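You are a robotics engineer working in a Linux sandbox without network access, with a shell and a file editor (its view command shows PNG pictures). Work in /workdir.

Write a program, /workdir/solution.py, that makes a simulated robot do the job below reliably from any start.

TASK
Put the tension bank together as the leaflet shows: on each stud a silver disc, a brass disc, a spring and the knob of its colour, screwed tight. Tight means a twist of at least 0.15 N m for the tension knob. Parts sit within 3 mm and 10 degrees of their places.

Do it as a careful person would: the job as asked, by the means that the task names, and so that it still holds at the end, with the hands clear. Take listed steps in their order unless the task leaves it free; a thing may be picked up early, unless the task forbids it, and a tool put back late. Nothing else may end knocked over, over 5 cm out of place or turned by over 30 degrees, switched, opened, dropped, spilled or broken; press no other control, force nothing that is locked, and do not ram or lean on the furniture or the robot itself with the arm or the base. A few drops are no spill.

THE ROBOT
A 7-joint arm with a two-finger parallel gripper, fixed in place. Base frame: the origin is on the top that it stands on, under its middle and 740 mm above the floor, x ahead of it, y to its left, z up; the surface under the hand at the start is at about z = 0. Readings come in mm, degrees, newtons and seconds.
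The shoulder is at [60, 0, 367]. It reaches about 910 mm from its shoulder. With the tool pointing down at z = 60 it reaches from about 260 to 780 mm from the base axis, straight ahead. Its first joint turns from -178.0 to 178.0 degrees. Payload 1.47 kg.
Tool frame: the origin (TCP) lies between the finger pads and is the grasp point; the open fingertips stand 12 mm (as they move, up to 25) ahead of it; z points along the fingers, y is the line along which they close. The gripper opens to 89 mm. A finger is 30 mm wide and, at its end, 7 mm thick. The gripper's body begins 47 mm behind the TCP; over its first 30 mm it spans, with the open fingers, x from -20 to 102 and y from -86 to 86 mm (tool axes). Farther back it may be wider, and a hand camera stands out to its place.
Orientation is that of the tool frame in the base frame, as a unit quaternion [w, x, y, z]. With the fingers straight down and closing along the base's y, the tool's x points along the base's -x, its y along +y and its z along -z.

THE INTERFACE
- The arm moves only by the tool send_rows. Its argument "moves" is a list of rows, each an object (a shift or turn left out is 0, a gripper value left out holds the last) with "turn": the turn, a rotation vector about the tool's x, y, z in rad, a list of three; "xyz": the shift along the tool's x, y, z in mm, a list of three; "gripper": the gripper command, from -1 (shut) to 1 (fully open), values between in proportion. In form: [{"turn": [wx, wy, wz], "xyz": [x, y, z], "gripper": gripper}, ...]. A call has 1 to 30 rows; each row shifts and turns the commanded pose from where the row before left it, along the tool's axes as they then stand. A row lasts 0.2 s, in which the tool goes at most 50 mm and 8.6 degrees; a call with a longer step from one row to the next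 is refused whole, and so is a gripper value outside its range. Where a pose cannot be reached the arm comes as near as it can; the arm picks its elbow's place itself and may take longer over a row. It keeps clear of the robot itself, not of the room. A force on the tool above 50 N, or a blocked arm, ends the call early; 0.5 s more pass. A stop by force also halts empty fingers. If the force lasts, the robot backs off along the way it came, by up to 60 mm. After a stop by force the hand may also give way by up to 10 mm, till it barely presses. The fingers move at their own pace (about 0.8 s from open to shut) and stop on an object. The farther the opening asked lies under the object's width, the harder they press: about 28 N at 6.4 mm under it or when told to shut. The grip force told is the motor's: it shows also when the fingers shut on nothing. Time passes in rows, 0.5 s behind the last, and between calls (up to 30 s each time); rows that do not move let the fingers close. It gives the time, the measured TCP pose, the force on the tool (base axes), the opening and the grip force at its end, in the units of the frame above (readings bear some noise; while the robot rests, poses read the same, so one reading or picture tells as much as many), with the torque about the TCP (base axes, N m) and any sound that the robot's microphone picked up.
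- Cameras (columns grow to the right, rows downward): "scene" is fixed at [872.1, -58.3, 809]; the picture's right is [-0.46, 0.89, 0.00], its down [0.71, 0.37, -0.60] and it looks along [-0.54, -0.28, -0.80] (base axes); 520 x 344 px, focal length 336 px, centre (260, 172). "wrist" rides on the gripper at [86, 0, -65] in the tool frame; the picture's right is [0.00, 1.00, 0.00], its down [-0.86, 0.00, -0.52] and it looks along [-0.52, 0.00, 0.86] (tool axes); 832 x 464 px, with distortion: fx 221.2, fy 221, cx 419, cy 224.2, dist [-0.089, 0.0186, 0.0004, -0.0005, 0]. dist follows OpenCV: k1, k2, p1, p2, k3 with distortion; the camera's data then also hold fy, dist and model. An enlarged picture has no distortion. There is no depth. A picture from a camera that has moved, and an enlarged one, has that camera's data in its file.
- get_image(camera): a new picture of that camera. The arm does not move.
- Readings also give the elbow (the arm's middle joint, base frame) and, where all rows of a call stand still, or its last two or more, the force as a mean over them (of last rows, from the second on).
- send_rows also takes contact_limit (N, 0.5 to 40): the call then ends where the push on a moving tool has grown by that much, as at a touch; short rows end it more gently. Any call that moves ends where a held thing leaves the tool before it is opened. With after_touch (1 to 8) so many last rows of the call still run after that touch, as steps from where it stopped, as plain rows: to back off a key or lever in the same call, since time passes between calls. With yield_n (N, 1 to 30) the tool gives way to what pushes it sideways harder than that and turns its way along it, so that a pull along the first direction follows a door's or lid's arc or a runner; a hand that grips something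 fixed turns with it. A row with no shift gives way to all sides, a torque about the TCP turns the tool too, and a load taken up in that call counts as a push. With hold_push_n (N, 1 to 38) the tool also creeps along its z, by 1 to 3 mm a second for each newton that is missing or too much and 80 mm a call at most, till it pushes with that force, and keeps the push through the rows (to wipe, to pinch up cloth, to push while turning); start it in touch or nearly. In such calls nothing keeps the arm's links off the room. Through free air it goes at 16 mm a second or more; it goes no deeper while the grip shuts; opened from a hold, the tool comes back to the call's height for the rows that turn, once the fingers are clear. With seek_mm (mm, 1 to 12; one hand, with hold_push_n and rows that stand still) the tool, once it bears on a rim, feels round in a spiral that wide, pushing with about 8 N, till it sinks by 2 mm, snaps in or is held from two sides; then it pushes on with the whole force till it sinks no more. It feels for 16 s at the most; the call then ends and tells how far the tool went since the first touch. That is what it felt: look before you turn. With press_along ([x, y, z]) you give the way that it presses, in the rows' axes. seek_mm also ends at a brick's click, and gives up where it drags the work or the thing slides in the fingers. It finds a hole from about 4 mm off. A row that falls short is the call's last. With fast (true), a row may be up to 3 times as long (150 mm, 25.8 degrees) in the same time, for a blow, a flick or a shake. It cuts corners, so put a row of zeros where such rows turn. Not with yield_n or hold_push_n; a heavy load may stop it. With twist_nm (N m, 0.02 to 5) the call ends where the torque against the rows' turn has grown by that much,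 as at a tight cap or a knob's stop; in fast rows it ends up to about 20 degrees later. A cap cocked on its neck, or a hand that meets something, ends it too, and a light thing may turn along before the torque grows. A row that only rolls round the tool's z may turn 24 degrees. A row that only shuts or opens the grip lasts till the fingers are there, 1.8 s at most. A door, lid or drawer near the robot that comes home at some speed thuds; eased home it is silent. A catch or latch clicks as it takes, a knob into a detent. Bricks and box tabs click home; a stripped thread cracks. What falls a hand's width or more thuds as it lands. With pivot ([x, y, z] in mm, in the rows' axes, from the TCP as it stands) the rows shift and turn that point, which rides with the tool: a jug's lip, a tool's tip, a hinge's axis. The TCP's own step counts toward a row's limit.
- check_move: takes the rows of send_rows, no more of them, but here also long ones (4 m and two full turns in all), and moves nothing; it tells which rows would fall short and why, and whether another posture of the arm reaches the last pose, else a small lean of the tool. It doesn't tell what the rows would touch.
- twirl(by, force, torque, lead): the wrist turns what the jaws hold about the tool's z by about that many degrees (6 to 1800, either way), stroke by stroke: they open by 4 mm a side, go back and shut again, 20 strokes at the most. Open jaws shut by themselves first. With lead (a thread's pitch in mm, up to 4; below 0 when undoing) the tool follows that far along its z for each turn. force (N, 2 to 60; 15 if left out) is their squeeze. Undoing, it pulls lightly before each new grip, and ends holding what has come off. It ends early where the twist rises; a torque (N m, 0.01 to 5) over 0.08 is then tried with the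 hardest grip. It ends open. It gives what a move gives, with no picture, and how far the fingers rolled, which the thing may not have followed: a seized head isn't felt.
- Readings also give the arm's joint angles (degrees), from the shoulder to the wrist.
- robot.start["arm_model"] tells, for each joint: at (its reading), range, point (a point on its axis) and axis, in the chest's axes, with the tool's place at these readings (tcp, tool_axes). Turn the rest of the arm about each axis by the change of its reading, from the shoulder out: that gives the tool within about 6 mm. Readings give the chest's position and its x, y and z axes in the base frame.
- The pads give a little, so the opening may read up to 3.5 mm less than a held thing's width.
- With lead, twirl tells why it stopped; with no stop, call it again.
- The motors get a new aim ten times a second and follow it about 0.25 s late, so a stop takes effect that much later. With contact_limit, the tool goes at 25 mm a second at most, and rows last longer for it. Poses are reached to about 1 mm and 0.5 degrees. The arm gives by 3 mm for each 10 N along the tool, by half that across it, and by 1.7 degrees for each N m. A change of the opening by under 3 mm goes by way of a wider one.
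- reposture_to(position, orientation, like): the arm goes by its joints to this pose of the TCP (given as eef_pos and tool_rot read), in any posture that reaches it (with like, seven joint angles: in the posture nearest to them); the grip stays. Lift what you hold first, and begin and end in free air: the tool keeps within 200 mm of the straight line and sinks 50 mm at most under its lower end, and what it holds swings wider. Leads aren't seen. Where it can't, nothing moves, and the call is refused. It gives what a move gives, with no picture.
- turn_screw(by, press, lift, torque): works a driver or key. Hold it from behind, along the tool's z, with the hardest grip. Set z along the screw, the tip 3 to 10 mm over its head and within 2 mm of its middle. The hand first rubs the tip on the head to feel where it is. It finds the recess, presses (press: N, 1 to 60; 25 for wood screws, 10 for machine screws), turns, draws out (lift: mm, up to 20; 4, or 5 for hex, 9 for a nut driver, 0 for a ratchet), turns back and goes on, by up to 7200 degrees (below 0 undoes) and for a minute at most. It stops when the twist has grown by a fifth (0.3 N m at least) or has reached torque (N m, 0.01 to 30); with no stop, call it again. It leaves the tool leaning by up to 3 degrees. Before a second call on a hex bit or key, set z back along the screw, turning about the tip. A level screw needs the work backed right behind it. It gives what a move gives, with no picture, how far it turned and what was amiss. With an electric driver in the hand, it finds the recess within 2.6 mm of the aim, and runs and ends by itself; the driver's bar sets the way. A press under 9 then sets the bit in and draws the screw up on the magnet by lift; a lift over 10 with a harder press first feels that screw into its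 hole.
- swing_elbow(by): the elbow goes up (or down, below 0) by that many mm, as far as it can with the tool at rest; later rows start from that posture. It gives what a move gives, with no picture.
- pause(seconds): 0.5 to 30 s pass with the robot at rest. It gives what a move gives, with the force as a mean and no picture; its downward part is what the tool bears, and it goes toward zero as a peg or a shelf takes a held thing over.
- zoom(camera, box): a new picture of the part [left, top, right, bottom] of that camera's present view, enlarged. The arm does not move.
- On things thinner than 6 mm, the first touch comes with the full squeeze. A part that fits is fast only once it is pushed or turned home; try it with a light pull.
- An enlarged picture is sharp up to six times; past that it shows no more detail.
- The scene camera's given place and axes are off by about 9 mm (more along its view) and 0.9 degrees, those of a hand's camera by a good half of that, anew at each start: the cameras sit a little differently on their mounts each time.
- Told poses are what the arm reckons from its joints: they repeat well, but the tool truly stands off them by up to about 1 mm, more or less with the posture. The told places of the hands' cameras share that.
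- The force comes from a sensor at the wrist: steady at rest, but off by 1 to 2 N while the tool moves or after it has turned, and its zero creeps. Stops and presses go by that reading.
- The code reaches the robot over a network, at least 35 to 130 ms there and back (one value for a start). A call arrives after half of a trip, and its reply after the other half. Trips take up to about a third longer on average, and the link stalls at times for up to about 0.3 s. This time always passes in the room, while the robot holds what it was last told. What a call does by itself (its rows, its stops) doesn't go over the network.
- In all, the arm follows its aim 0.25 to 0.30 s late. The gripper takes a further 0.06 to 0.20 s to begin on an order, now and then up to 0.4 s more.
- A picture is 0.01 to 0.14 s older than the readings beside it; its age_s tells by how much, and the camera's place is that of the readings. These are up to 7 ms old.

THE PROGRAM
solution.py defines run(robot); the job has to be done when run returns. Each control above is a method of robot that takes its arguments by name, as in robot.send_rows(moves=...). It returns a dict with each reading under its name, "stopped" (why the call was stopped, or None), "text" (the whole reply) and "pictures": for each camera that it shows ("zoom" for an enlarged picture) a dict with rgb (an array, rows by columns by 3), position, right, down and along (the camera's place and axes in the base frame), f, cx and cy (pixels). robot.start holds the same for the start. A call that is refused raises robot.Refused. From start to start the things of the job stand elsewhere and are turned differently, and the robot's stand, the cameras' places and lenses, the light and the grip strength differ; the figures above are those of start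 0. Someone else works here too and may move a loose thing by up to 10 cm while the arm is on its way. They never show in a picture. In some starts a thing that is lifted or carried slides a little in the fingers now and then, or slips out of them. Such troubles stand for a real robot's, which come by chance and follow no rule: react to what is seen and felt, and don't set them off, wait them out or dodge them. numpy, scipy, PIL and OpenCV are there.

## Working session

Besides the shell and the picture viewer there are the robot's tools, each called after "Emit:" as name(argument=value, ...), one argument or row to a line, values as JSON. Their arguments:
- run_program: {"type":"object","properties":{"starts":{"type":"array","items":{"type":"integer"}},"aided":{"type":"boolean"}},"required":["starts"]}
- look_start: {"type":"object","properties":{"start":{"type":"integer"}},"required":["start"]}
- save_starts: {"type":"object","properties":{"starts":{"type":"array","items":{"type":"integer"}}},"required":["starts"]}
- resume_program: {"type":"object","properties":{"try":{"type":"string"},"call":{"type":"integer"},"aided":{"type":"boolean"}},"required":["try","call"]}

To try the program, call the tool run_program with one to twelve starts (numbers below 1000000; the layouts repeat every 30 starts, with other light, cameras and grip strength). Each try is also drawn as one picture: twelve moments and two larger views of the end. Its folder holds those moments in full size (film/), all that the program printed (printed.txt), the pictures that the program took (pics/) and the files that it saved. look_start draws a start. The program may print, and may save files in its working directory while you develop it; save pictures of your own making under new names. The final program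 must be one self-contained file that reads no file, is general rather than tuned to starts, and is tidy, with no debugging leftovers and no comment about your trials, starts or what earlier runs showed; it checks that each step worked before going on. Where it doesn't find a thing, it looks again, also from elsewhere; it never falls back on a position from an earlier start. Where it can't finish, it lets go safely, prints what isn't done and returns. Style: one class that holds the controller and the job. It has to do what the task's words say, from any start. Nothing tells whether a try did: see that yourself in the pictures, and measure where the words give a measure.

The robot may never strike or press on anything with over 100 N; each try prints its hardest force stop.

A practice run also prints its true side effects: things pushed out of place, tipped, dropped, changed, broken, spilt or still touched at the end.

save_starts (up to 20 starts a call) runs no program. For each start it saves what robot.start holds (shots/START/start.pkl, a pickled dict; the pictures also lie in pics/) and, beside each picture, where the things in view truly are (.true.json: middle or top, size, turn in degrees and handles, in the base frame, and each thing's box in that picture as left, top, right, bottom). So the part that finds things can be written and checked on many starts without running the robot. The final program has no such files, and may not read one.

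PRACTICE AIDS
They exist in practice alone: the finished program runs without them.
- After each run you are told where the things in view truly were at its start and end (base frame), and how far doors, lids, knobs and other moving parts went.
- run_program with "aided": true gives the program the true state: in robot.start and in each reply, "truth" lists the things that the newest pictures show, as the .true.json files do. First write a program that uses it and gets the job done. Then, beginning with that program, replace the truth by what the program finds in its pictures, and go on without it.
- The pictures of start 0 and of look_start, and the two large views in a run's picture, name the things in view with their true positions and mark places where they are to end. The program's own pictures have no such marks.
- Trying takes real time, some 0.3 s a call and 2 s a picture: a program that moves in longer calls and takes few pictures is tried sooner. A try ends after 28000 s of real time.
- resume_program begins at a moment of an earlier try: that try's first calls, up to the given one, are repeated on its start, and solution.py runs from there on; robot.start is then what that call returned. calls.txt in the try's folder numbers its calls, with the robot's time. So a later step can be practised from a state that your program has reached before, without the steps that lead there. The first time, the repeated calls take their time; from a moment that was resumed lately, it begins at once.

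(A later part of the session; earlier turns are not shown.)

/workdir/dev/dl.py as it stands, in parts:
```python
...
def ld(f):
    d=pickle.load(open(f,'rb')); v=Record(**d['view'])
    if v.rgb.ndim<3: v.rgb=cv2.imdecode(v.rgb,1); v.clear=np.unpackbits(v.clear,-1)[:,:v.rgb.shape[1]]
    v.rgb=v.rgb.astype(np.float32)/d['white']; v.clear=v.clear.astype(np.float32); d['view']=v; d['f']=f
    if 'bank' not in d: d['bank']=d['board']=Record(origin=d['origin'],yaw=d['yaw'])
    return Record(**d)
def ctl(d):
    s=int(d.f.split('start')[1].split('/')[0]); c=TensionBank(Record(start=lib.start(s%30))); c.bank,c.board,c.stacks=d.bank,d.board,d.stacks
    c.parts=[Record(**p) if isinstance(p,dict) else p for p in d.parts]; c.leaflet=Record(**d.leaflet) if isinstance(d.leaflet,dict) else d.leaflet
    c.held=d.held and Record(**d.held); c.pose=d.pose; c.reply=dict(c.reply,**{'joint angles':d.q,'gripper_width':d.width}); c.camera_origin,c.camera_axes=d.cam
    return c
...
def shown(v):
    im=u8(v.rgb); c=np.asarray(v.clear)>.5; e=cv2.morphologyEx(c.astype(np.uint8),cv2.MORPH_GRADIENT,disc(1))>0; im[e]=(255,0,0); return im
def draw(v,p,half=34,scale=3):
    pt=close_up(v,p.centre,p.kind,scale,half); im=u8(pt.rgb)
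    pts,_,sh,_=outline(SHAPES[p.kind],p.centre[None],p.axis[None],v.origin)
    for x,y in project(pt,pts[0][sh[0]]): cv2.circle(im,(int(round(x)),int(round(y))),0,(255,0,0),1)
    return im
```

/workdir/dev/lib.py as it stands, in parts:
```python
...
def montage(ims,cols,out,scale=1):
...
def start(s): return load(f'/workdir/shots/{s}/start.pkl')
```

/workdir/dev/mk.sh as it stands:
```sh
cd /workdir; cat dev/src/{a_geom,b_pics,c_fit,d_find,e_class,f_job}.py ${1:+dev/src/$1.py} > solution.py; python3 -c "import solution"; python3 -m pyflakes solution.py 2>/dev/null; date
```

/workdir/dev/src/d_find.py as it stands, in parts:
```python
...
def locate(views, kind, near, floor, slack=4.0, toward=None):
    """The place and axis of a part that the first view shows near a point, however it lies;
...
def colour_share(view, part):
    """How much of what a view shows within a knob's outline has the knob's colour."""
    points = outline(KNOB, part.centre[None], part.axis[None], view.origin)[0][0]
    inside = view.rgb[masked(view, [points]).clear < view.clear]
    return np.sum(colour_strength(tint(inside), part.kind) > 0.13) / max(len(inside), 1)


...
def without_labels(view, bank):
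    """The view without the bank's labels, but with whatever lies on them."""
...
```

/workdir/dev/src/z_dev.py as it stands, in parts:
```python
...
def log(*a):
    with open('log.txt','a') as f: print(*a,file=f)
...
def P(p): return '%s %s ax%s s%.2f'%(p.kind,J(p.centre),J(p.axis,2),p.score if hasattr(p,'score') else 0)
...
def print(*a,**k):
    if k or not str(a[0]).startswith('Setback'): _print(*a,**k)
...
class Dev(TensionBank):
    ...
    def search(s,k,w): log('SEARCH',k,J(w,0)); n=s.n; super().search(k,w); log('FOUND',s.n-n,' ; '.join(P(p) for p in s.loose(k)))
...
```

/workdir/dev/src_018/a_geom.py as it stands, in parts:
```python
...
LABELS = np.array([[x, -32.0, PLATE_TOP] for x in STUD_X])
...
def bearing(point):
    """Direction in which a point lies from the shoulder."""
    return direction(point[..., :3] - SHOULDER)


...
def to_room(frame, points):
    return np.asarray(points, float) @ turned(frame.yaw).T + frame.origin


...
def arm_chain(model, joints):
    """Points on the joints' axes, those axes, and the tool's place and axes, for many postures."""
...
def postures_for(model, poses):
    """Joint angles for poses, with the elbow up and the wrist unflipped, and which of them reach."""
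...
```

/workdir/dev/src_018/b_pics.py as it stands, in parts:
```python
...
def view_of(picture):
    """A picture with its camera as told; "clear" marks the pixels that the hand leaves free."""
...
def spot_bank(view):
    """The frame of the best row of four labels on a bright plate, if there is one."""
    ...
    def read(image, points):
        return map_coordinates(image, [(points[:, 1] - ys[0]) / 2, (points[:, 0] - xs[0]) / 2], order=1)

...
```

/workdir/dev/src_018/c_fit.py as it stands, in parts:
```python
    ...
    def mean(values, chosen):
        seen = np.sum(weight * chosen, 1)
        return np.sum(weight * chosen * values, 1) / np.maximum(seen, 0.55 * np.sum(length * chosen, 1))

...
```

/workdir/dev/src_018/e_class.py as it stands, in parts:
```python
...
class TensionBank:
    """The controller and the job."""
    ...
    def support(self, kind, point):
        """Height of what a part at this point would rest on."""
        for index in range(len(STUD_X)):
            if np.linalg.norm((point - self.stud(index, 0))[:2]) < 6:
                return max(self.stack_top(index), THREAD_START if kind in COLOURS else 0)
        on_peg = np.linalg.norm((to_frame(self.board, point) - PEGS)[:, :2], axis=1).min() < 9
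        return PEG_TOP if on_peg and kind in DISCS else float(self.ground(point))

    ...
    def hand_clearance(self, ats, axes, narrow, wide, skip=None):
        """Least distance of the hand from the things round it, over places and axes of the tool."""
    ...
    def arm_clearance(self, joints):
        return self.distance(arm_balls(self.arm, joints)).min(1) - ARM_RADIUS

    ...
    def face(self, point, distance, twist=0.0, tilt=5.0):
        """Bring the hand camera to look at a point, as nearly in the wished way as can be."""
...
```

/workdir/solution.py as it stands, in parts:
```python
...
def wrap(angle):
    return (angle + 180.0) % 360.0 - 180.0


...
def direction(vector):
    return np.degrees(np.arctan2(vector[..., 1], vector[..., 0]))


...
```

```bash
cd /workdir; cat dev/dl.py dev/sub.py dev/mkres.py; ls runs | tail -40; cat dev/t_start.py
```

```text
import sys; sys.path.insert(0,'/workdir/dev')
import lib, glob, pickle, time
from lib import montage
exec(''.join(open('/workdir/dev/src/%s.py'%n).read() for n in ('a_geom','b_pics','c_fit','d_find','e_class','f_job') if glob.glob('/workdir/dev/src/%s.py'%n)))
np.set_printoptions(precision=2,suppress=True,linewidth=200)
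def ld(f):
    d=pickle.load(open(f,'rb')); v=Record(**d['view'])
    if v.rgb.ndim<3: v.rgb=cv2.imdecode(v.rgb,1); v.clear=np.unpackbits(v.clear,-1)[:,:v.rgb.shape[1]]
    v.rgb=v.rgb.astype(np.float32)/d['white']; v.clear=v.clear.astype(np.float32); d['view']=v; d['f']=f
    if 'bank' not in d: d['bank']=d['board']=Record(origin=d['origin'],yaw=d['yaw'])
    return Record(**d)
def ctl(d):
    s=int(d.f.split('start')[1].split('/')[0]); c=TensionBank(Record(start=lib.start(s%30))); c.bank,c.board,c.stacks=d.bank,d.board,d.stacks
    c.parts=[Record(**p) if isinstance(p,dict) else p for p in d.parts]; c.leaflet=Record(**d.leaflet) if isinstance(d.leaflet,dict) else d.leaflet
    c.held=d.held and Record(**d.held); c.pose=d.pose; c.reply=dict(c.reply,**{'joint angles':d.q,'gripper_width':d.width}); c.camera_origin,c.camera_axes=d.cam
    return c
def u8(rgb,g=.75): return np.ascontiguousarray((255*np.clip(rgb/255,0,1)**g).astype(np.uint8))
def shown(v):
    im=u8(v.rgb); c=np.asarray(v.clear)>.5; e=cv2.morphologyEx(c.astype(np.uint8),cv2.MORPH_GRADIENT,disc(1))>0; im[e]=(255,0,0); return im
def draw(v,p,half=34,scale=3):
    pt=close_up(v,p.centre,p.kind,scale,half); im=u8(pt.rgb)
    pts,_,sh,_=outline(SHAPES[p.kind],p.centre[None],p.axis[None],v.origin)
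    for x,y in project(pt,pts[0][sh[0]]): cv2.circle(im,(int(round(x)),int(round(y))),0,(255,0,0),1)
    return im
import glob
def sub(f,a,b):
    f=glob.glob('/workdir/dev/src/%s*.py'%f)[0]
    s=open(f).read(); assert s.count(a)==1,(f,a,s.count(a)); open(f,'w').write(s.replace(a,b))
# usage: mkres.py RUN PIC [LAYERS]  -> solution.py that resumes with the state of that picture
exec(open('dev/dl.py').read())
import sys,base64,subprocess
states={}
for spec in sys.argv[2:]:
    r,n=spec.split(':'); d=ld('runs/%s/v%03d.pkl'%(r,int(n))); s=int(r.split('start')[1]); st=lib.start(s%30)
    v=d.view; 
    pics=sorted(glob.glob('runs/%s/v*.pkl'%r)); w=ld(pics[0]).view
    S=dict(bank=d.bank,board=d.board,stacks=d.stacks,parts=d.parts,leaflet=d.leaflet,camera_origin=d.cam[0],camera_axes=d.cam[1],white=d.white,arm=st['arm_model'],
           lens=Record(focal=w.focal,middle=w.middle,size=w.rgb.shape[1::-1]),held=d.held and Record(**d.held),spoilt_places=[],opening=d.width)
    states[tuple(v.tool[0])]=S; print(r,'call',d.call)
subprocess.run('bash dev/mk.sh z_dev',shell=True)
open('solution.py','a').write('''
import base64
STATES=pickle.loads(base64.b64decode(%r))
CHAOS=0
def run(robot):
    C=Dev.__new__(Dev); C.robot=Spy(robot); C.reply=robot.start
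    vars(C).update(STATES[min(STATES,key=lambda k:np.linalg.norm(np.array(k)-robot.start['eef_pos']))]); C.adopt_reading()
    try:
        todo=[(name or c,i) for layer,name in enumerate(("silver","brass","spring",None)) for i,c in enumerate(COLOURS) if len(C.stacks[i])<=layer]
        for k,i in todo[:%d]: print(k,i,C.attempt(C.mount,k,i))
    except Abort: print('ABORTED')
'''%(base64.b64encode(pickle.dumps(states)),int(sys.argv[1])))
016_start23
016_start25
016_start26
016_start29
016_start5
016_start9
017_start11
017_start13
017_start15
017_start19
017_start29
017_start3
017_start4
017_start6
017_start7
017_start8
018_start64
018_start66
018_start67
018_start68
018_start70
018_start71
018_start73
018_start75
018_start79
018_start89
019_start89
020_start106
020_start110
020_start114
020_start117
020_start64
020_start67
020_start68
020_start71
020_start73
020_start89
020_start90
020_start92
027_start110
exec(open('dev/dl.py').read())
import os,sys
ss=sorted(int(x) for x in os.listdir('shots'))[int(sys.argv[1])::2]
for s in ss:
    st=lib.start(s); C=TensionBank(Record(start=st))
    bs=[spot_bank(view_of(st['pictures'][n])) for n in ('wrist','scene')]
    C.bank=C.board=bs[0] or bs[1]
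    if C.bank is None: print(s,'NOBANK'); continue
    n=[0]; res=[]
    def travel(goal,op):
        n[0]+=1; w=C.route(goal,op); res.append(w); return w is not None
    C.travel=travel
    try: C.face(to_room(C.bank,LABELS.mean(0)),260); r='tries %d legs %d'%(n[0],len(res[-1]))
    except Setback as e: r='FAIL'
    dis=np.linalg.norm(bs[0].origin-bs[1].origin) if all(bs) else -1
    if r!='tries 1 legs 1' or not all(bs) or dis>35: print(s,r,[b is not None for b in bs],'%.0f'%dis,np.round(st['joint angles']),st['eef_pos'])
print('done',len(ss))
```

```bash
cd /workdir; export OMP_NUM_THREADS=1 OPENBLAS_NUM_THREADS=1; cat > dev/t_rej.py <<'EOF'
exec(open('dev/dl.py').read())
ims=[]
for r,ns,kind in (('020_start117',range(135,139),None),('020_start90',range(138,142),'red')):
    for n in ns:
        d=ld('runs/%s/v%03d.pkl'%(r,n)); C=ctl(d)
        p=min(C.parts,key=lambda p:np.linalg.norm(p.centre-d.centre))
        v=without_labels(d.view,C.bank)
        f=locate([v],p.kind,p.centre,C.support(p.kind,p.centre)); f2=locate([d.view],p.kind,p.centre,C.support(p.kind,p.centre))
        u=min(d.truth,key=lambda u:np.linalg.norm(np.array(u['centre'])-p.centre))
        print(r,n,d.tag,p.kind,p.centre,'sup',C.support(p.kind,p.centre),'fit',f.centre,f.axis,'%.2f'%f.score,'share %.2f'%colour_share(v,f),'| raw %.2f %.2f'%(f2.score,colour_share(d.view,f2)),u['name'],u['centre'],u.get('tilt'),C.stacks)
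        ims.append(cv2.resize(shown(v),(416,232))); ims.append(draw(v,f))
montage(ims,4,'dev/m.png') if False else None
import PIL.Image as I
W=I.new('RGB',(4*630//2+0,4*232*1))
for k in range(8):
    W.paste(I.fromarray(ims[2*k]),((k%2)*630,(k//2)*232)); W.paste(I.fromarray(ims[2*k+1]),((k%2)*630+418,(k//2)*232))
W.save('dev/m.png')
EOF
python3 dev/t_rej.py
```

```text
020_start117 135 examine green [503.83 -29.89  68.  ] sup 60.0 fit [504.67 -29.86  68.  ] [0. 0. 1.] 0.35 share 0.87 | raw 0.35 0.87 tension knob [504.0, -30.0, 62.0] 0 [['silver', 'brass', 'spring', 'yellow'], ['silver', 'brass', 'spring'], ['silver', 'brass', 'spring'], ['silver', 'brass', 'spring']]
020_start117 136 examine green [503.83 -29.89  68.  ] sup 60.0 fit [506.14 -26.3   68.  ] [ 0. -0.  1.] 0.32 share 0.88 | raw 0.30 0.86 tension knob [504.0, -30.0, 62.0] 0 [['silver', 'brass', 'spring', 'yellow'], ['silver', 'brass', 'spring'], ['silver', 'brass', 'spring'], ['silver', 'brass', 'spring']]
020_start117 137 examine green [503.83 -29.89  68.  ] sup 60.0 fit [505.77 -33.05  68.  ] [-0.  0.  1.] 0.36 share 0.89 | raw 0.36 0.89 tension knob [504.0, -30.0, 62.0] 0 [['silver', 'brass', 'spring', 'yellow'], ['silver', 'brass', 'spring'], ['silver', 'brass', 'spring'], ['silver', 'brass', 'spring']]
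020_start117 138 examine green [503.83 -29.89  68.  ] sup 60.0 fit [499.68 -30.4   68.  ] [ 0. -0.  1.] 0.37 share 0.89 | raw 0.37 0.89 tension knob [504.0, -30.0, 62.0] 0 [['silver', 'brass', 'spring', 'yellow'], ['silver', 'brass', 'spring'], ['silver', 'brass', 'spring'], ['silver', 'brass', 'spring']]
020_start90 138 examine red [ 237.32 -333.99   43.33] sup 28.0 fit [ 231.61 -330.27   42.  ] [ 0.99 -0.02 -0.13] 0.27 share 0.00 | raw 0.27 0.00 cone spring [257.0, -336.0, 46.0] 0 [['silver', 'brass', 'spring', 'yellow'], ['silver', 'brass', 'spring', 'green'], ['silver', 'brass', 'spring'], ['silver', 'brass', 'spring']]
020_start90 139 examine red [ 237.32 -333.99   43.33] sup 28.0 fit [ 239.12 -336.62   38.82] [0.37 0.24 0.9 ] 0.39 share 0.98 | raw 0.39 0.98 cone spring [257.0, -336.0, 46.0] 0 [['silver', 'brass', 'spring', 'yellow'], ['silver', 'brass', 'spring', 'green'], ['silver', 'brass', 'spring'], ['silver', 'brass', 'spring']]
020_start90 140 examine red [ 237.32 -333.99   43.33] sup 28.0 fit [ 233.   -326.36   42.  ] [-0.79  0.62  0.05] 0.27 share 0.00 | raw 0.24 0.00 cone spring [257.0, -336.0, 46.0] 0 [['silver', 'brass', 'spring', 'yellow'], ['silver', 'brass', 'spring', 'green'], ['silver', 'brass', 'spring'], ['silver', 'brass', 'spring']]
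020_start90 141 examine red [ 237.32 -333.99   43.33] sup 28.0 fit [ 270.53 -340.53   36.  ] [ 0.  0. -1.] 0.25 share 0.97 | raw 0.25 0.97 cone spring [257.0, -336.0, 46.0] 0 [['silver', 'brass', 'spring', 'yellow'], ['silver', 'brass', 'spring', 'green'], ['silver', 'brass', 'spring'], ['silver', 'brass', 'spring']]
```

View /workdir/dev/m.png

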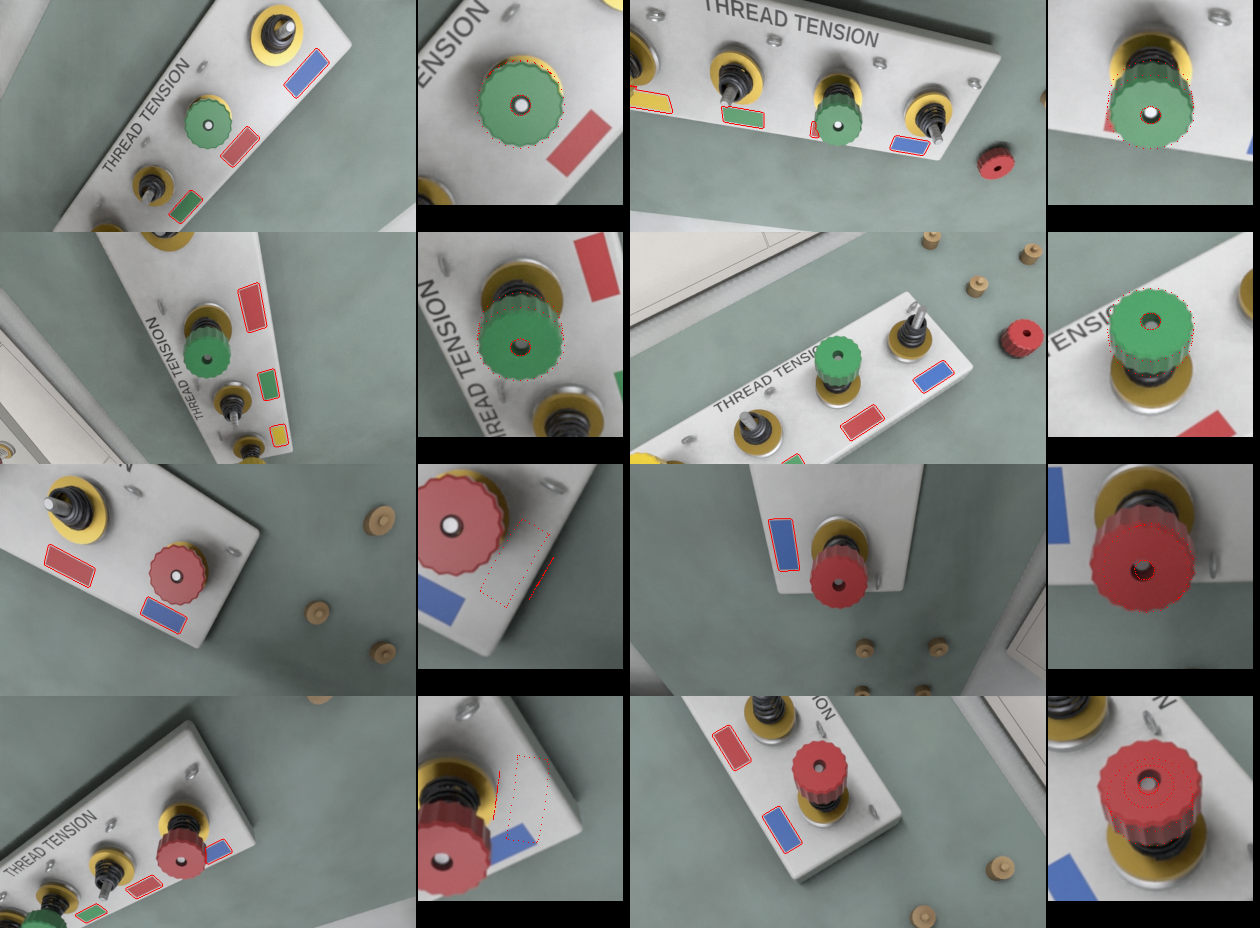

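```bash
cd /workdir; export OMP_NUM_THREADS=1 OPENBLAS_NUM_THREADS=1; cat > dev/t_odd2.py <<'EOF'
exec(open('dev/dl.py').read())
for s in (1030,1051):
    st=lib.start(s); C=TensionBank(Record(start=st))
    C.bank=C.board=spot_bank(view_of(st['pictures']['wrist'])) or spot_bank(view_of(st['pictures']['scene']))
    print(s,st['joint angles'],st['eef_pos'],st['elbow'],C.pose,bearing(C.pose),C.bank)
    goals=[]
    def travel(goal,op): goals.append(goal); return False
    C.travel=travel
    try: C.face(to_room(C.bank,LABELS.mean(0)),260)
    except Setback: pass
    g=goals[0]; q,ok=postures_for(C.arm,np.array([g,C.pose])); print(g,q,ok)
    qs=np.linspace(st['joint angles'],q[0],15)
    for x in qs:
        _,_,at,ax=arm_chain(C.arm,x[None]); print(at[0],'hand %.0f arm %.0f'%(C.hand_clearance(at,ax,89,89),C.arm_clearance(x[None])[0]))
import os
Q=np.array([lib.start(int(s))['joint angles'] for s in os.listdir('shots')]); P=np.array([lib.start(int(s))['eef_pos'] for s in os.listdir('shots')])
print(Q.min(0),Q.max(0)); print(np.sort(np.abs(Q[:,2]))[-12:]); print(P.min(0),P.max(0)); print(np.sort(Q[:,6])[[0,1,2,3,-4,-3,-2,-1]])
print(lib.start(0)['arm_model']['range'])
EOF
python3 dev/t_odd2.py
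```

```text
1030 [-97.8, -50.2, 64.4, 122.4, 44.0, 86.5, 131.9] [456.9, -75.4, 359.5] [134.8, 202.0, 572.1] [456.9 -75.4 359.5 180.    0. ] -10.756434467460169 namespace(origin=array([482.96,  13.71,   0.  ]), yaw=np.float64(-134.1449026037333))
[410.53  32.95 215.21   5.14   5.  ] [[  5.39 -15.44   0.01 154.71  -0.03  35.73   0.27]
 [-10.74 -13.7    0.   125.93  -0.    67.77 169.25]] [ True False]
[456.85 -74.97 359.31] hand 90 arm 90
[451.5  -69.96 373.67] hand 98 arm 60
[446.37 -66.33 383.61] hand 108 arm 32
[441.97 -63.67 388.93] hand 121 arm 5
[438.62 -61.41 389.61] hand 108 arm -18
[436.46 -58.92 385.76] hand 94 arm -34
[435.39 -55.58 377.63] hand 88 arm -40
[435.12 -50.84 365.57] hand 92 arm -33
[435.19 -44.29 350.05] hand 97 arm -19
[435.03 -35.68 331.57] hand 113 arm -0
[434.02 -24.97 310.71] hand 139 arm 19
[431.54 -12.34 288.06] hand 161 arm 38
[427.06   1.87 264.21] hand 166 arm 56
[420.14  17.17 239.74] hand 178 arm 73
[410.53  32.95 215.21] hand 198 arm 76
1051 [-98.1, -53.6, 71.1, 129.3, 50.7, 80.0, 129.9] [457.6, -68.2, 296.6] [140.9, 216.9, 555.1] [457.6 -68.2 296.6 180.    0. ] -9.73317806073222 namespace(origin=array([476.95,  -3.7 ,   0.  ]), yaw=np.float64(-45.830315486258016))
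[405.2  -24.18 214.87  -3.78   5.  ] [[ -4.01 -16.64  -0.01 155.86   0.03  35.78  -0.26]
 [ -9.73 -10.58   0.   133.55  -0.    57.03 170.27]] [ True False]
[457.8  -68.3  296.55] hand 217 arm 95
[453.15 -65.13 317.76] hand 212 arm 67
[447.83 -63.45 334.47] hand 212 arm 40
[442.45 -63.06 346.39] hand 219 arm 13
[437.5  -63.6  353.37] hand 212 arm -10
[433.33 -64.55 355.43] hand 201 arm -30
[430.09 -65.37 352.74] hand 196 arm -41
[427.72 -65.48 345.61] hand 194 arm -41
[426.01 -64.4  334.46] hand 192 arm -31
[424.57 -61.77 319.8 ] hand 195 arm -16
[422.95 -57.4  302.2 ] hand 202 arm 3
[420.64 -51.24 282.28] hand 204 arm 22
[417.18 -43.44 260.67] hand 207 arm 40
[412.13 -34.28 238.  ] hand 204 arm 57
[405.2  -24.18 214.87] hand 199 arm 70
[-105.7  -58.8 -113.1  108.   -44.7   48.8 -154.3] [100.9  62.4  99.6 150.6  54.8  90.8 162.7]
[ 70.1  71.1  72.7  72.7  73.   75.4  87.1  87.8  95.1  99.6 111.3 113.1]
[ -21.1 -460.9  250.6] [530.9 496.8 360.3]
[-154.3 -154.  -153.9 -153.2  152.4  152.5  153.3  162.7]
[[-175.0, 175.0], [-116.0, 118.0], [-175.0, 175.0], [-3.0, 181.0], [-175.0, 175.0], [-95.0, 178.0], [-175.0, 175.0]]
```

```bash
cd /workdir; grep -h REFUSED runs/020*/log.txt runs/018*/log.txt | cut -c1-260 | sort | uniq -c | sort -rn | head; grep -n -m1 -B8 REFUSED runs/020_start89/log.txt | cut -c1-220; grep -n -i "force" runs/020_start114/log.txt | grep -v "force on the tool changed" | head -5 | cut -c1-300
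```

```text
    735 REFUSED reposture_to it found no way there; nothing moved
132-GRASP silver [238.7 352.3 10.5] ax[-0.00 -0.00 -1.00] s0.88 [237.9 352.2 35.6 8.1 -10.0] 50 True TRUE lower tension disc d[1.3 0.7 0.5] tilt 180
133-  #103 send_rows t154 r1.8 [238.0 352.7 59.8] q [57 24 4 138 15 26 39] w49.6 F [-0.3 0.1 0.1] 
134-  #104 send_rows t158 r5.1 [237.8 351.9 33.0] q [57 29 4 137 16 22 38] w49.6 F [0.1 -1.1 1.3] stopped in row 16: the force on the tool changed by as much as was asked
135-  #105 send_rows t160 r8.9 [238.1 353.4 35.0] q [57 28 4 137 16 22 38] w30.8 F [0.0 -0.2 4.7] 
136-  #106 send_rows t161 r3.7 [237.7 352.4 41.0] q [57 27 4 137 16 23 38] w30.8 F [0.2 -0.2 -0.2] 
137-SETDOWN silver [4.7 0.0 24.0] ax[0.17 -0.00 0.98] s0.00
138-  #107 send_rows t163 r2.3 [237.5 352.4 120.3] q [57 13 3 139 13 35 41] w30.8 F [-0.4 0.0 -0.3] 
139-  #108 reposture_to t166 r3.7 [350.9 278.7 160.2] q [43 1 -4 153 -71 9 91] w30.8 F [-0.1 0.1 -0.1] 
140:REFUSED reposture_to it found no way there; nothing moved
283:  #233 send_rows t334 r4.9 [389.8 192.4 33.1] q [30 26 0 145 -1 9 0] w31.4 F [0.4 0.3 0.6] stops so far: 1, the hardest at 50 N | stopped in row 1: the force on the tool passed its limit at 50 N (the readings are from after the stop)
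```

```bash
cd /workdir; sed -n 268,292p runs/020_start114/log.txt | cut -c1-250; echo; sed -n 138,150p runs/020_start89/log.txt | cut -c1-200; grep -c . runs/020_start89/log.txt; grep -n "#109\|#110\|#111" runs/020_start89/log.txt | cut -c1-200; sed -n 108,114p runs/020_start89/calls.txt | cut -c1-250
```

```text
SITS silver 0.5 views 1 [0.36 0.36]
MOUNT silver 3
  #220 reposture_to t318 r1.6 [339.5 162.6 120.3] q [30 -1 0 163 -0 13 0] w45.4 F [-0.1 0.2 -0.3] 
  #222 send_rows t320 r0.8 [340.7 163.1 110.5] q [30 2 0 163 -0 11 -0] w45.4 F [-0.2 -0.1 0.1] 
 pic 42 examine [340 163 111 30 5]
A silver [389.4 192.6 10.5] ax[0.00 0.00 1.00] s0.62 TRUE lower tension disc d[-0.4 0.4 0.5] tilt 0
  #224 send_rows t322 r1.5 [340.6 163.0 110.6] q [30 2 0 163 -0 11 -0] w49.6 F [-0.1 -0.1 0.1] 
  #225 send_rows t324 r0.7 [340.9 162.9 119.9] q [30 -1 0 163 -0 13 -0] w49.6 F [0.1 -0.2 -0.3] 
  #226 reposture_to t325 r0.9 [389.4 193.0 120.3] q [30 9 0 147 0 24 0] w49.6 F [0.0 -0.3 -0.2] 
  #228 send_rows t326 r0.9 [389.5 192.3 70.4] q [30 18 0 147 -0 15 -0] w49.6 F [-0.2 0.0 -0.1] 
GRASP silver [389.4 192.6 10.5] ax[0.00 0.00 1.00] s0.62 [389.4 192.6 33.1 30.3 0.0] 50 True TRUE lower tension disc d[-0.4 0.4 0.5] tilt 0
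 pic 43 pick [389 193 71 30 0]
GRASP silver [389.6 192.8 10.5] ax[0.00 0.00 1.00] s0.62 [389.6 192.8 33.1 30.3 0.0] 50 False TRUE lower tension disc d[-0.6 0.2 0.5] tilt 0
  #231 send_rows t329 r1.4 [390.0 192.6 57.4] q [30 21 0 146 -0 13 -0] w49.6 F [-0.1 -0.5 0.1] 
  #232 send_rows t332 r4.5 [389.3 192.2 31.2] q [30 27 0 145 -1 8 0] w49.6 F [-0.2 0.5 0.4] stopped in row 16: the force on the tool changed by as much as was asked
  #233 send_rows t334 r4.9 [389.8 192.4 33.1] q [30 26 0 145 -1 9 0] w31.4 F [0.4 0.3 0.6] stops so far: 1, the hardest at 50 N | stopped in row 1: the force on the tool passed its limit at 50 N (the readings are from after the stop)
  #234 send_rows t335 r2.9 [389.6 193.0 41.2] q [30 24 0 145 -1 10 0] w31.4 F [0.1 0.2 -0.4] stops so far: 1, the hardest at 50 N
  #235 send_rows t337 r1.6 [389.2 192.1 121.2] q [29 8 1 148 -0 24 -0] w31.4 F [-0.2 0.2 -0.4] stops so far: 1, the hardest at 50 N
  #236 reposture_to t339 r2.0 [592.3 335.7 130.0] q [32 44 0 86 -0 49 0] w31.4 F [0.1 0.1 -0.3] stops so far: 1, the hardest at 50 N
 pic 44 thread_on [592 336 130 32 0]
HOLD silver [-0.0 -0.0 22.6] ax[0.00 0.00 -1.00] s0.00 -> silver [-0.1 0.4 22.1] ax[-0.00 0.00 -1.00] s0.00 [0.61 0.39 0.41 0.23 0.26 0.58 0.37 0.39 0.22 0.25 0.55 0.36 0.36 0.04 0.21] TRUE lower tension disc d[-0.5 -0.3 0.1] tilt 0
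SHIFT True [3] [0.04 0.16 0.00] total [-0.1 -0.4 0.0] 0.00
  #239 send_rows t342 r1.6 [592.9 335.8 95.8] q [32 48 0 86 -0 46 0] w31.4 F [0.2 0.1 -0.1] stops so far: 1, the hardest at 50 N
  #240 send_rows t344 r1.8 [592.8 335.6 87.2] q [32 49 0 86 -0 45 0] w31.4 F [-0.2 0.3 -0.3] stops so far: 1, the hardest at 50 N
HOLE silver 1 [0.00 0.00]

  #107 send_rows t163 r2.3 [237.5 352.4 120.3] q [57 13 3 139 13 35 41] w30.8 F [-0.4 0.0 -0.3] 
  #108 reposture_to t166 r3.7 [350.9 278.7 160.2] q [43 1 -4 153 -71 9 91] w30.8 F [-0.1 0.1 -0.1] 
REFUSED reposture_to it found no way there; nothing moved
REFUSED reposture_to it found no way there; nothing moved
REFUSED reposture_to it found no way there; nothing moved
REFUSED reposture_to it found no way there; nothing moved
REFUSED reposture_to it found no way there; nothing moved
REFUSED reposture_to it found no way there; nothing moved
REFUSED reposture_to it found no way there; nothing moved
REFUSED reposture_to it found no way there; nothing moved
REFUSED reposture_to it found no way there; nothing moved
REFUSED reposture_to it found no way there; nothing moved
REFUSED reposture_to it found no way there; nothing moved
875
108 165.5 s reposture_to
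```

```bash
cd /workdir; grep -H "passed its limit" runs/01[4-9]*/log.txt runs/02*/log.txt | cut -c1-200 | head -20; ls runs | wc -l; python3 - <<'EOF'
import re,glob,numpy as np
F=[]
for f in glob.glob('/workdir/runs/01[5-9]*/log.txt')+glob.glob('/workdir/runs/020*/log.txt'):
    L=open(f).read().split('\n')
    for a,b in zip(L,L[1:]):
        if 'force on the tool changed' in a and re.search(r' w3[01]\.\d F',b) and re.search(r' w4\d\.\d F',a):
            F.append(float(re.search(r'F \[(\S+) (\S+) (\S+)\]',b).group(3)))
F=np.array(F); print(len(F),np.percentile(F,[0,5,25,50,75,95,100]))
EOF
```

```text
runs/020_start114/log.txt:  #233 send_rows t334 r4.9 [389.8 192.4 33.1] q [30 26 0 145 -1 9 0] w31.4 F [0.4 0.3 0.6] stops so far: 1, the hardest at 50 N | stopped in row 1: the force on the tool pass
70
78 [0.6   2.585 3.1   3.8   4.7   5.5   6.5  ]
```

```bash
cd /workdir; awk '/^import base64/{f=1} f' solution.py | cut -c1-260 | grep -v "^STATES" ; cut -c1-220 runs/027_start110/printed.txt | tail -20; python3 - <<'EOF'
exec(open('dev/dl.py').read())
import os
R=[]
for s in range(1000,1030):
    st=lib.start(s); b=spot_bank(view_of(st['pictures']['wrist'])) or spot_bank(view_of(st['pictures']['scene']))
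    R.append([np.linalg.norm(b.origin),wrap(b.yaw+90-direction(b.origin))])
R=np.array(R); print(R.min(0),R.max(0))
EOF
```

```text
import base64
CHAOS=0
def run(robot):
    C=Dev.__new__(Dev); C.robot=Spy(robot); C.reply=robot.start
    vars(C).update(STATES[min(STATES,key=lambda k:np.linalg.norm(np.array(k)-robot.start['eef_pos']))]); C.adopt_reading()
    try:
        todo=[(name or c,i) for layer,name in enumerate(("silver","brass","spring",None)) for i,c in enumerate(COLOURS) if len(C.stacks[i])<=layer]
        for k,i in todo[:0]: print(k,i,C.attempt(C.mount,k,i))
    except Abort: print('ABORTED')
_run0=run
def run(robot):
    C=Dev.__new__(Dev); C.robot=Spy(robot); C.reply=robot.start
    vars(C).update(list(STATES.values())[0]); C.adopt_reading()
    spot=np.array([547.,220,10.5])
    for squeeze,press,tilt,back in ((None,10,68,20),(None,6,68,20),(2.0,4,68,20),(2.0,4,60,22),(None,10,60,22)):
        part=min(C.parts,key=lambda p:np.linalg.norm(p.centre-spot)); C.set_opening(50)
        C.examine(part); 
        h=bearing(part.centre); pose=poses_with([-8,0,fingertip(32)-1.5],part.centre*[1,1,0]+10.2*UP,[h],[0])[0]
        C.travel(aloft(pose),50); C.move(raised(pose,38)); C.close_on(part,pose); w=C.held.width
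        P0=poses_with(C.held.centre,np.array([580.,235,8+15.5]),[bearing(np.array([580.,235,0]))],[tilt])[0]
        C.move(raised(C.pose,40)); print('travel',C.travel(aloft(P0),w)); C.move(raised(P0,20)); free=C.move(raised(P0,-3),step=2,touch=3)
        log('TOUCH',free,J(C.pose-P0))
        if squeeze: C.set_opening(32-squeeze); log('grip',C.reply['finger_force'])
        sh=-back*np.r_[turned(P0[3])[:,0],0,0]
        rows=C.rows_through(between(C.pose,C.pose+sh,1.5))
        C.reply=C.robot.send_rows(moves=rows,hold_push_n=press,press_along=(-UP@C.aim_axes).tolist()); C.adopt_reading()
        at,ax=tool_reading(C.reply); c=at+ax@C.held.centre; C.look(c,40); log('LEVERED',squeeze,press,tilt,C.near(c),'w',C.reply['gripper_width'],C.reply['finger_force'])
        C.set_opening(w+14); C.held=None; C.move(raised(C.pose,50),step=15); C.search('brass',c); spot=c
        log('RESULT',C.near(c))
travel True
travel False
travel True
travel True
travel True
Traceback (most recent call last):
  File "solution.py", line 1675, in run
    C.set_opening(w+14); C.held=None; C.move(raised(C.pose,50),step=15); C.search('brass',c); spot=c
                                      ~~~~~~^^^^^^^^^^^^^^^^^^^^^^^^^^^
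  File "solution.py", line 760, in move
    raise Setback(f"a move ended early ({stopped or 'it was hindered'})")
<run_path>.Setback: a move ended early (it was hindered)
[430.27 -49.45] [601.02  66.34]
```

```bash
cd /workdir; grep -n "TOUCH\|LEVERED\|RESULT\|grip\|^A \|leant\|SEARCH\|FOUND" runs/027_start110/log.txt | cut -c1-250; grep -B3 -A4 "LEVERED" runs/027_start110/log.txt | cut -c1-260 | sed -n 1,9p;  grep -B3 -A4 "LEVERED" runs/027_start110/log.txt | cut -c1-260 | tail -8
```

```text
6:A brass [546.7 219.7 10.5] ax[-0.00 -0.00 -1.00] s0.75 TRUE upper tension disc d[0.3 0.3 0.5] tilt 180
19:TOUCH False [0.3 0.3 -0.6 -0.3 -0.1]
22:LEVERED None 10 68 TRUE upper tension disc d[2.6 1.2 3.5] tilt 54 w 30.8 20.7
25:SEARCH brass [563 228 17]
29:FOUND 1 brass [639.9 355.2 18.4] ax[-0.00 0.00 1.00] s0.64 ; yellow [457.3 125.8 8.0] ax[0.00 0.00 1.00] s0.66 ; brass [705.9 356.3 22.5] ax[0.00 0.09 1.00] s0.63 ; brass [705.8 420.0 22.5] ax[-0.02 0.16 0.99] s0.70 ; brass [559.2 225.9 14.5] ax[-
30:RESULT TRUE upper tension disc d[-4.4 -1.8 -6.5] tilt 0
35:A brass [558.9 225.5 10.5] ax[0.00 0.00 1.00] s0.73 TRUE upper tension disc d[0.1 0.5 0.5] tilt 0
48:TOUCH False [0.1 0.1 -1.3 -0.1 -0.0]
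51:LEVERED None 6 68 TRUE upper tension disc d[1.5 0.8 2.6] tilt 111 w 30.8 21.0
54:SEARCH brass [564 228 20]
58:FOUND 1 brass [639.9 355.2 18.4] ax[-0.00 0.00 1.00] s0.64 ; yellow [457.3 125.8 8.0] ax[0.00 0.00 1.00] s0.66 ; brass [705.9 356.3 22.5] ax[0.00 0.09 1.00] s0.63 ; brass [705.8 420.0 22.5] ax[-0.02 0.16 0.99] s0.70 ; brass [553.7 223.7 10.4] ax[0
59:RESULT TRUE upper tension disc d[-11.5 -4.2 -9.4] tilt 180
64:A brass [553.3 222.9 10.5] ax[-0.00 -0.00 -1.00] s0.74 TRUE upper tension disc d[-0.3 1.1 0.5] tilt 180
77:TOUCH False [0.1 -0.2 -0.8 -0.3 0.1]
79:grip 0.2
82:LEVERED 2.0 4 68 TRUE upper tension disc d[27.0 12.8 -3.6] tilt 180 w 29.6 0.1
85:SEARCH brass [565 228 15]
89:FOUND 1 brass [639.9 355.2 18.4] ax[-0.00 0.00 1.00] s0.64 ; yellow [457.3 125.8 8.0] ax[0.00 0.00 1.00] s0.66 ; brass [705.9 356.3 22.5] ax[0.00 0.09 1.00] s0.63 ; brass [705.8 420.0 22.5] ax[-0.02 0.16 0.99] s0.70 ; brass [592.0 240.4 10.4] ax[0
90:RESULT TRUE upper tension disc d[27.0 12.8 -3.6] tilt 180
95:A brass [592.1 240.1 10.5] ax[-0.00 -0.00 -1.00] s0.74 TRUE upper tension disc d[-0.1 0.9 0.5] tilt 180
108:TOUCH False [0.2 0.1 -1.2 -0.1 -0.1]
110:grip 0.0
113:LEVERED 2.0 4 60 TRUE upper tension disc d[28.0 13.2 -3.1] tilt 180 w 29.6 0.1
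116:SEARCH brass [562 227 14]
120:FOUND 1 brass [639.9 355.2 18.4] ax[-0.00 0.00 1.00] s0.64 ; yellow [457.3 125.8 8.0] ax[0.00 0.00 1.00] s0.66 ; brass [705.9 356.3 22.5] ax[0.00 0.09 1.00] s0.63 ; brass [705.8 420.0 22.5] ax[-0.02 0.16 0.99] s0.70 ; brass [590.1 239.2 10.4] ax[
121:RESULT TRUE upper tension disc d[28.0 13.2 -3.1] tilt 180
126:A brass [590.1 239.1 10.5] ax[-0.00 -0.00 -1.00] s0.74 TRUE upper tension disc d[-0.1 0.9 0.5] tilt 180
139:TOUCH False [0.0 0.0 -0.9 0.0 -0.0]
142:LEVERED None 10 60 TRUE upper tension disc d[3.2 1.7 4.4] tilt 56 w 30.8 20.7
TOUCH False [0.3 0.3 -0.6 -0.3 -0.1]
  #19 send_rows t323 r9.5 [547.3 220.6 34.1] q [24 73 1 123 0 -84 -1] w30.8 F [-1.5 -0.4 6.0] 
 pic 2 run [547 221 34 24 69]
LEVERED None 10 68 TRUE upper tension disc d[2.6 1.2 3.5] tilt 54 w 30.8 20.7
  #21 send_rows t324 r3.3 [547.1 220.5 34.0] q [24 73 1 123 0 -84 -1] w45.2 F [0.2 0.0 0.1] 
  #22 send_rows t326 r1.0 [546.3 220.3 80.8] q [23 63 1 131 0 -82 -1] w45.2 F [0.0 -0.1 -0.2] 
SEARCH brass [563 228 17]
  #23 send_rows t327 r1.3 [547.3 220.4 118.2] q [23 55 1 136 0 -80 -1] w45.2 F [0.0 0.3 0.0] 
--
  #97 send_rows t454 r0.7 [547.8 220.8 119.2] q [24 47 0 140 0 -67 -0] w44.5 F [0.1 0.0 0.1] 
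--
TOUCH False [0.0 0.0 -0.9 0.0 -0.0]
  #117 send_rows t489 r13.1 [547.0 220.0 35.8] q [24 65 -0 128 -0 -74 0] w30.8 F [-2.0 -0.5 7.4] 
 pic 14 run [547 220 36 24 61]
LEVERED None 10 60 TRUE upper tension disc d[3.2 1.7 4.4] tilt 56 w 30.8 20.7
  #119 send_rows t491 r3.7 [546.7 219.9 35.6] q [24 65 -0 128 -0 -74 0] w45.2 F [0.1 0.0 -0.1] 
  #120 send_rows t493 r1.8 [546.1 219.7 81.8] q [24 55 0 136 -0 -71 0] w45.2 F [0.0 -0.1 -0.2] 
```

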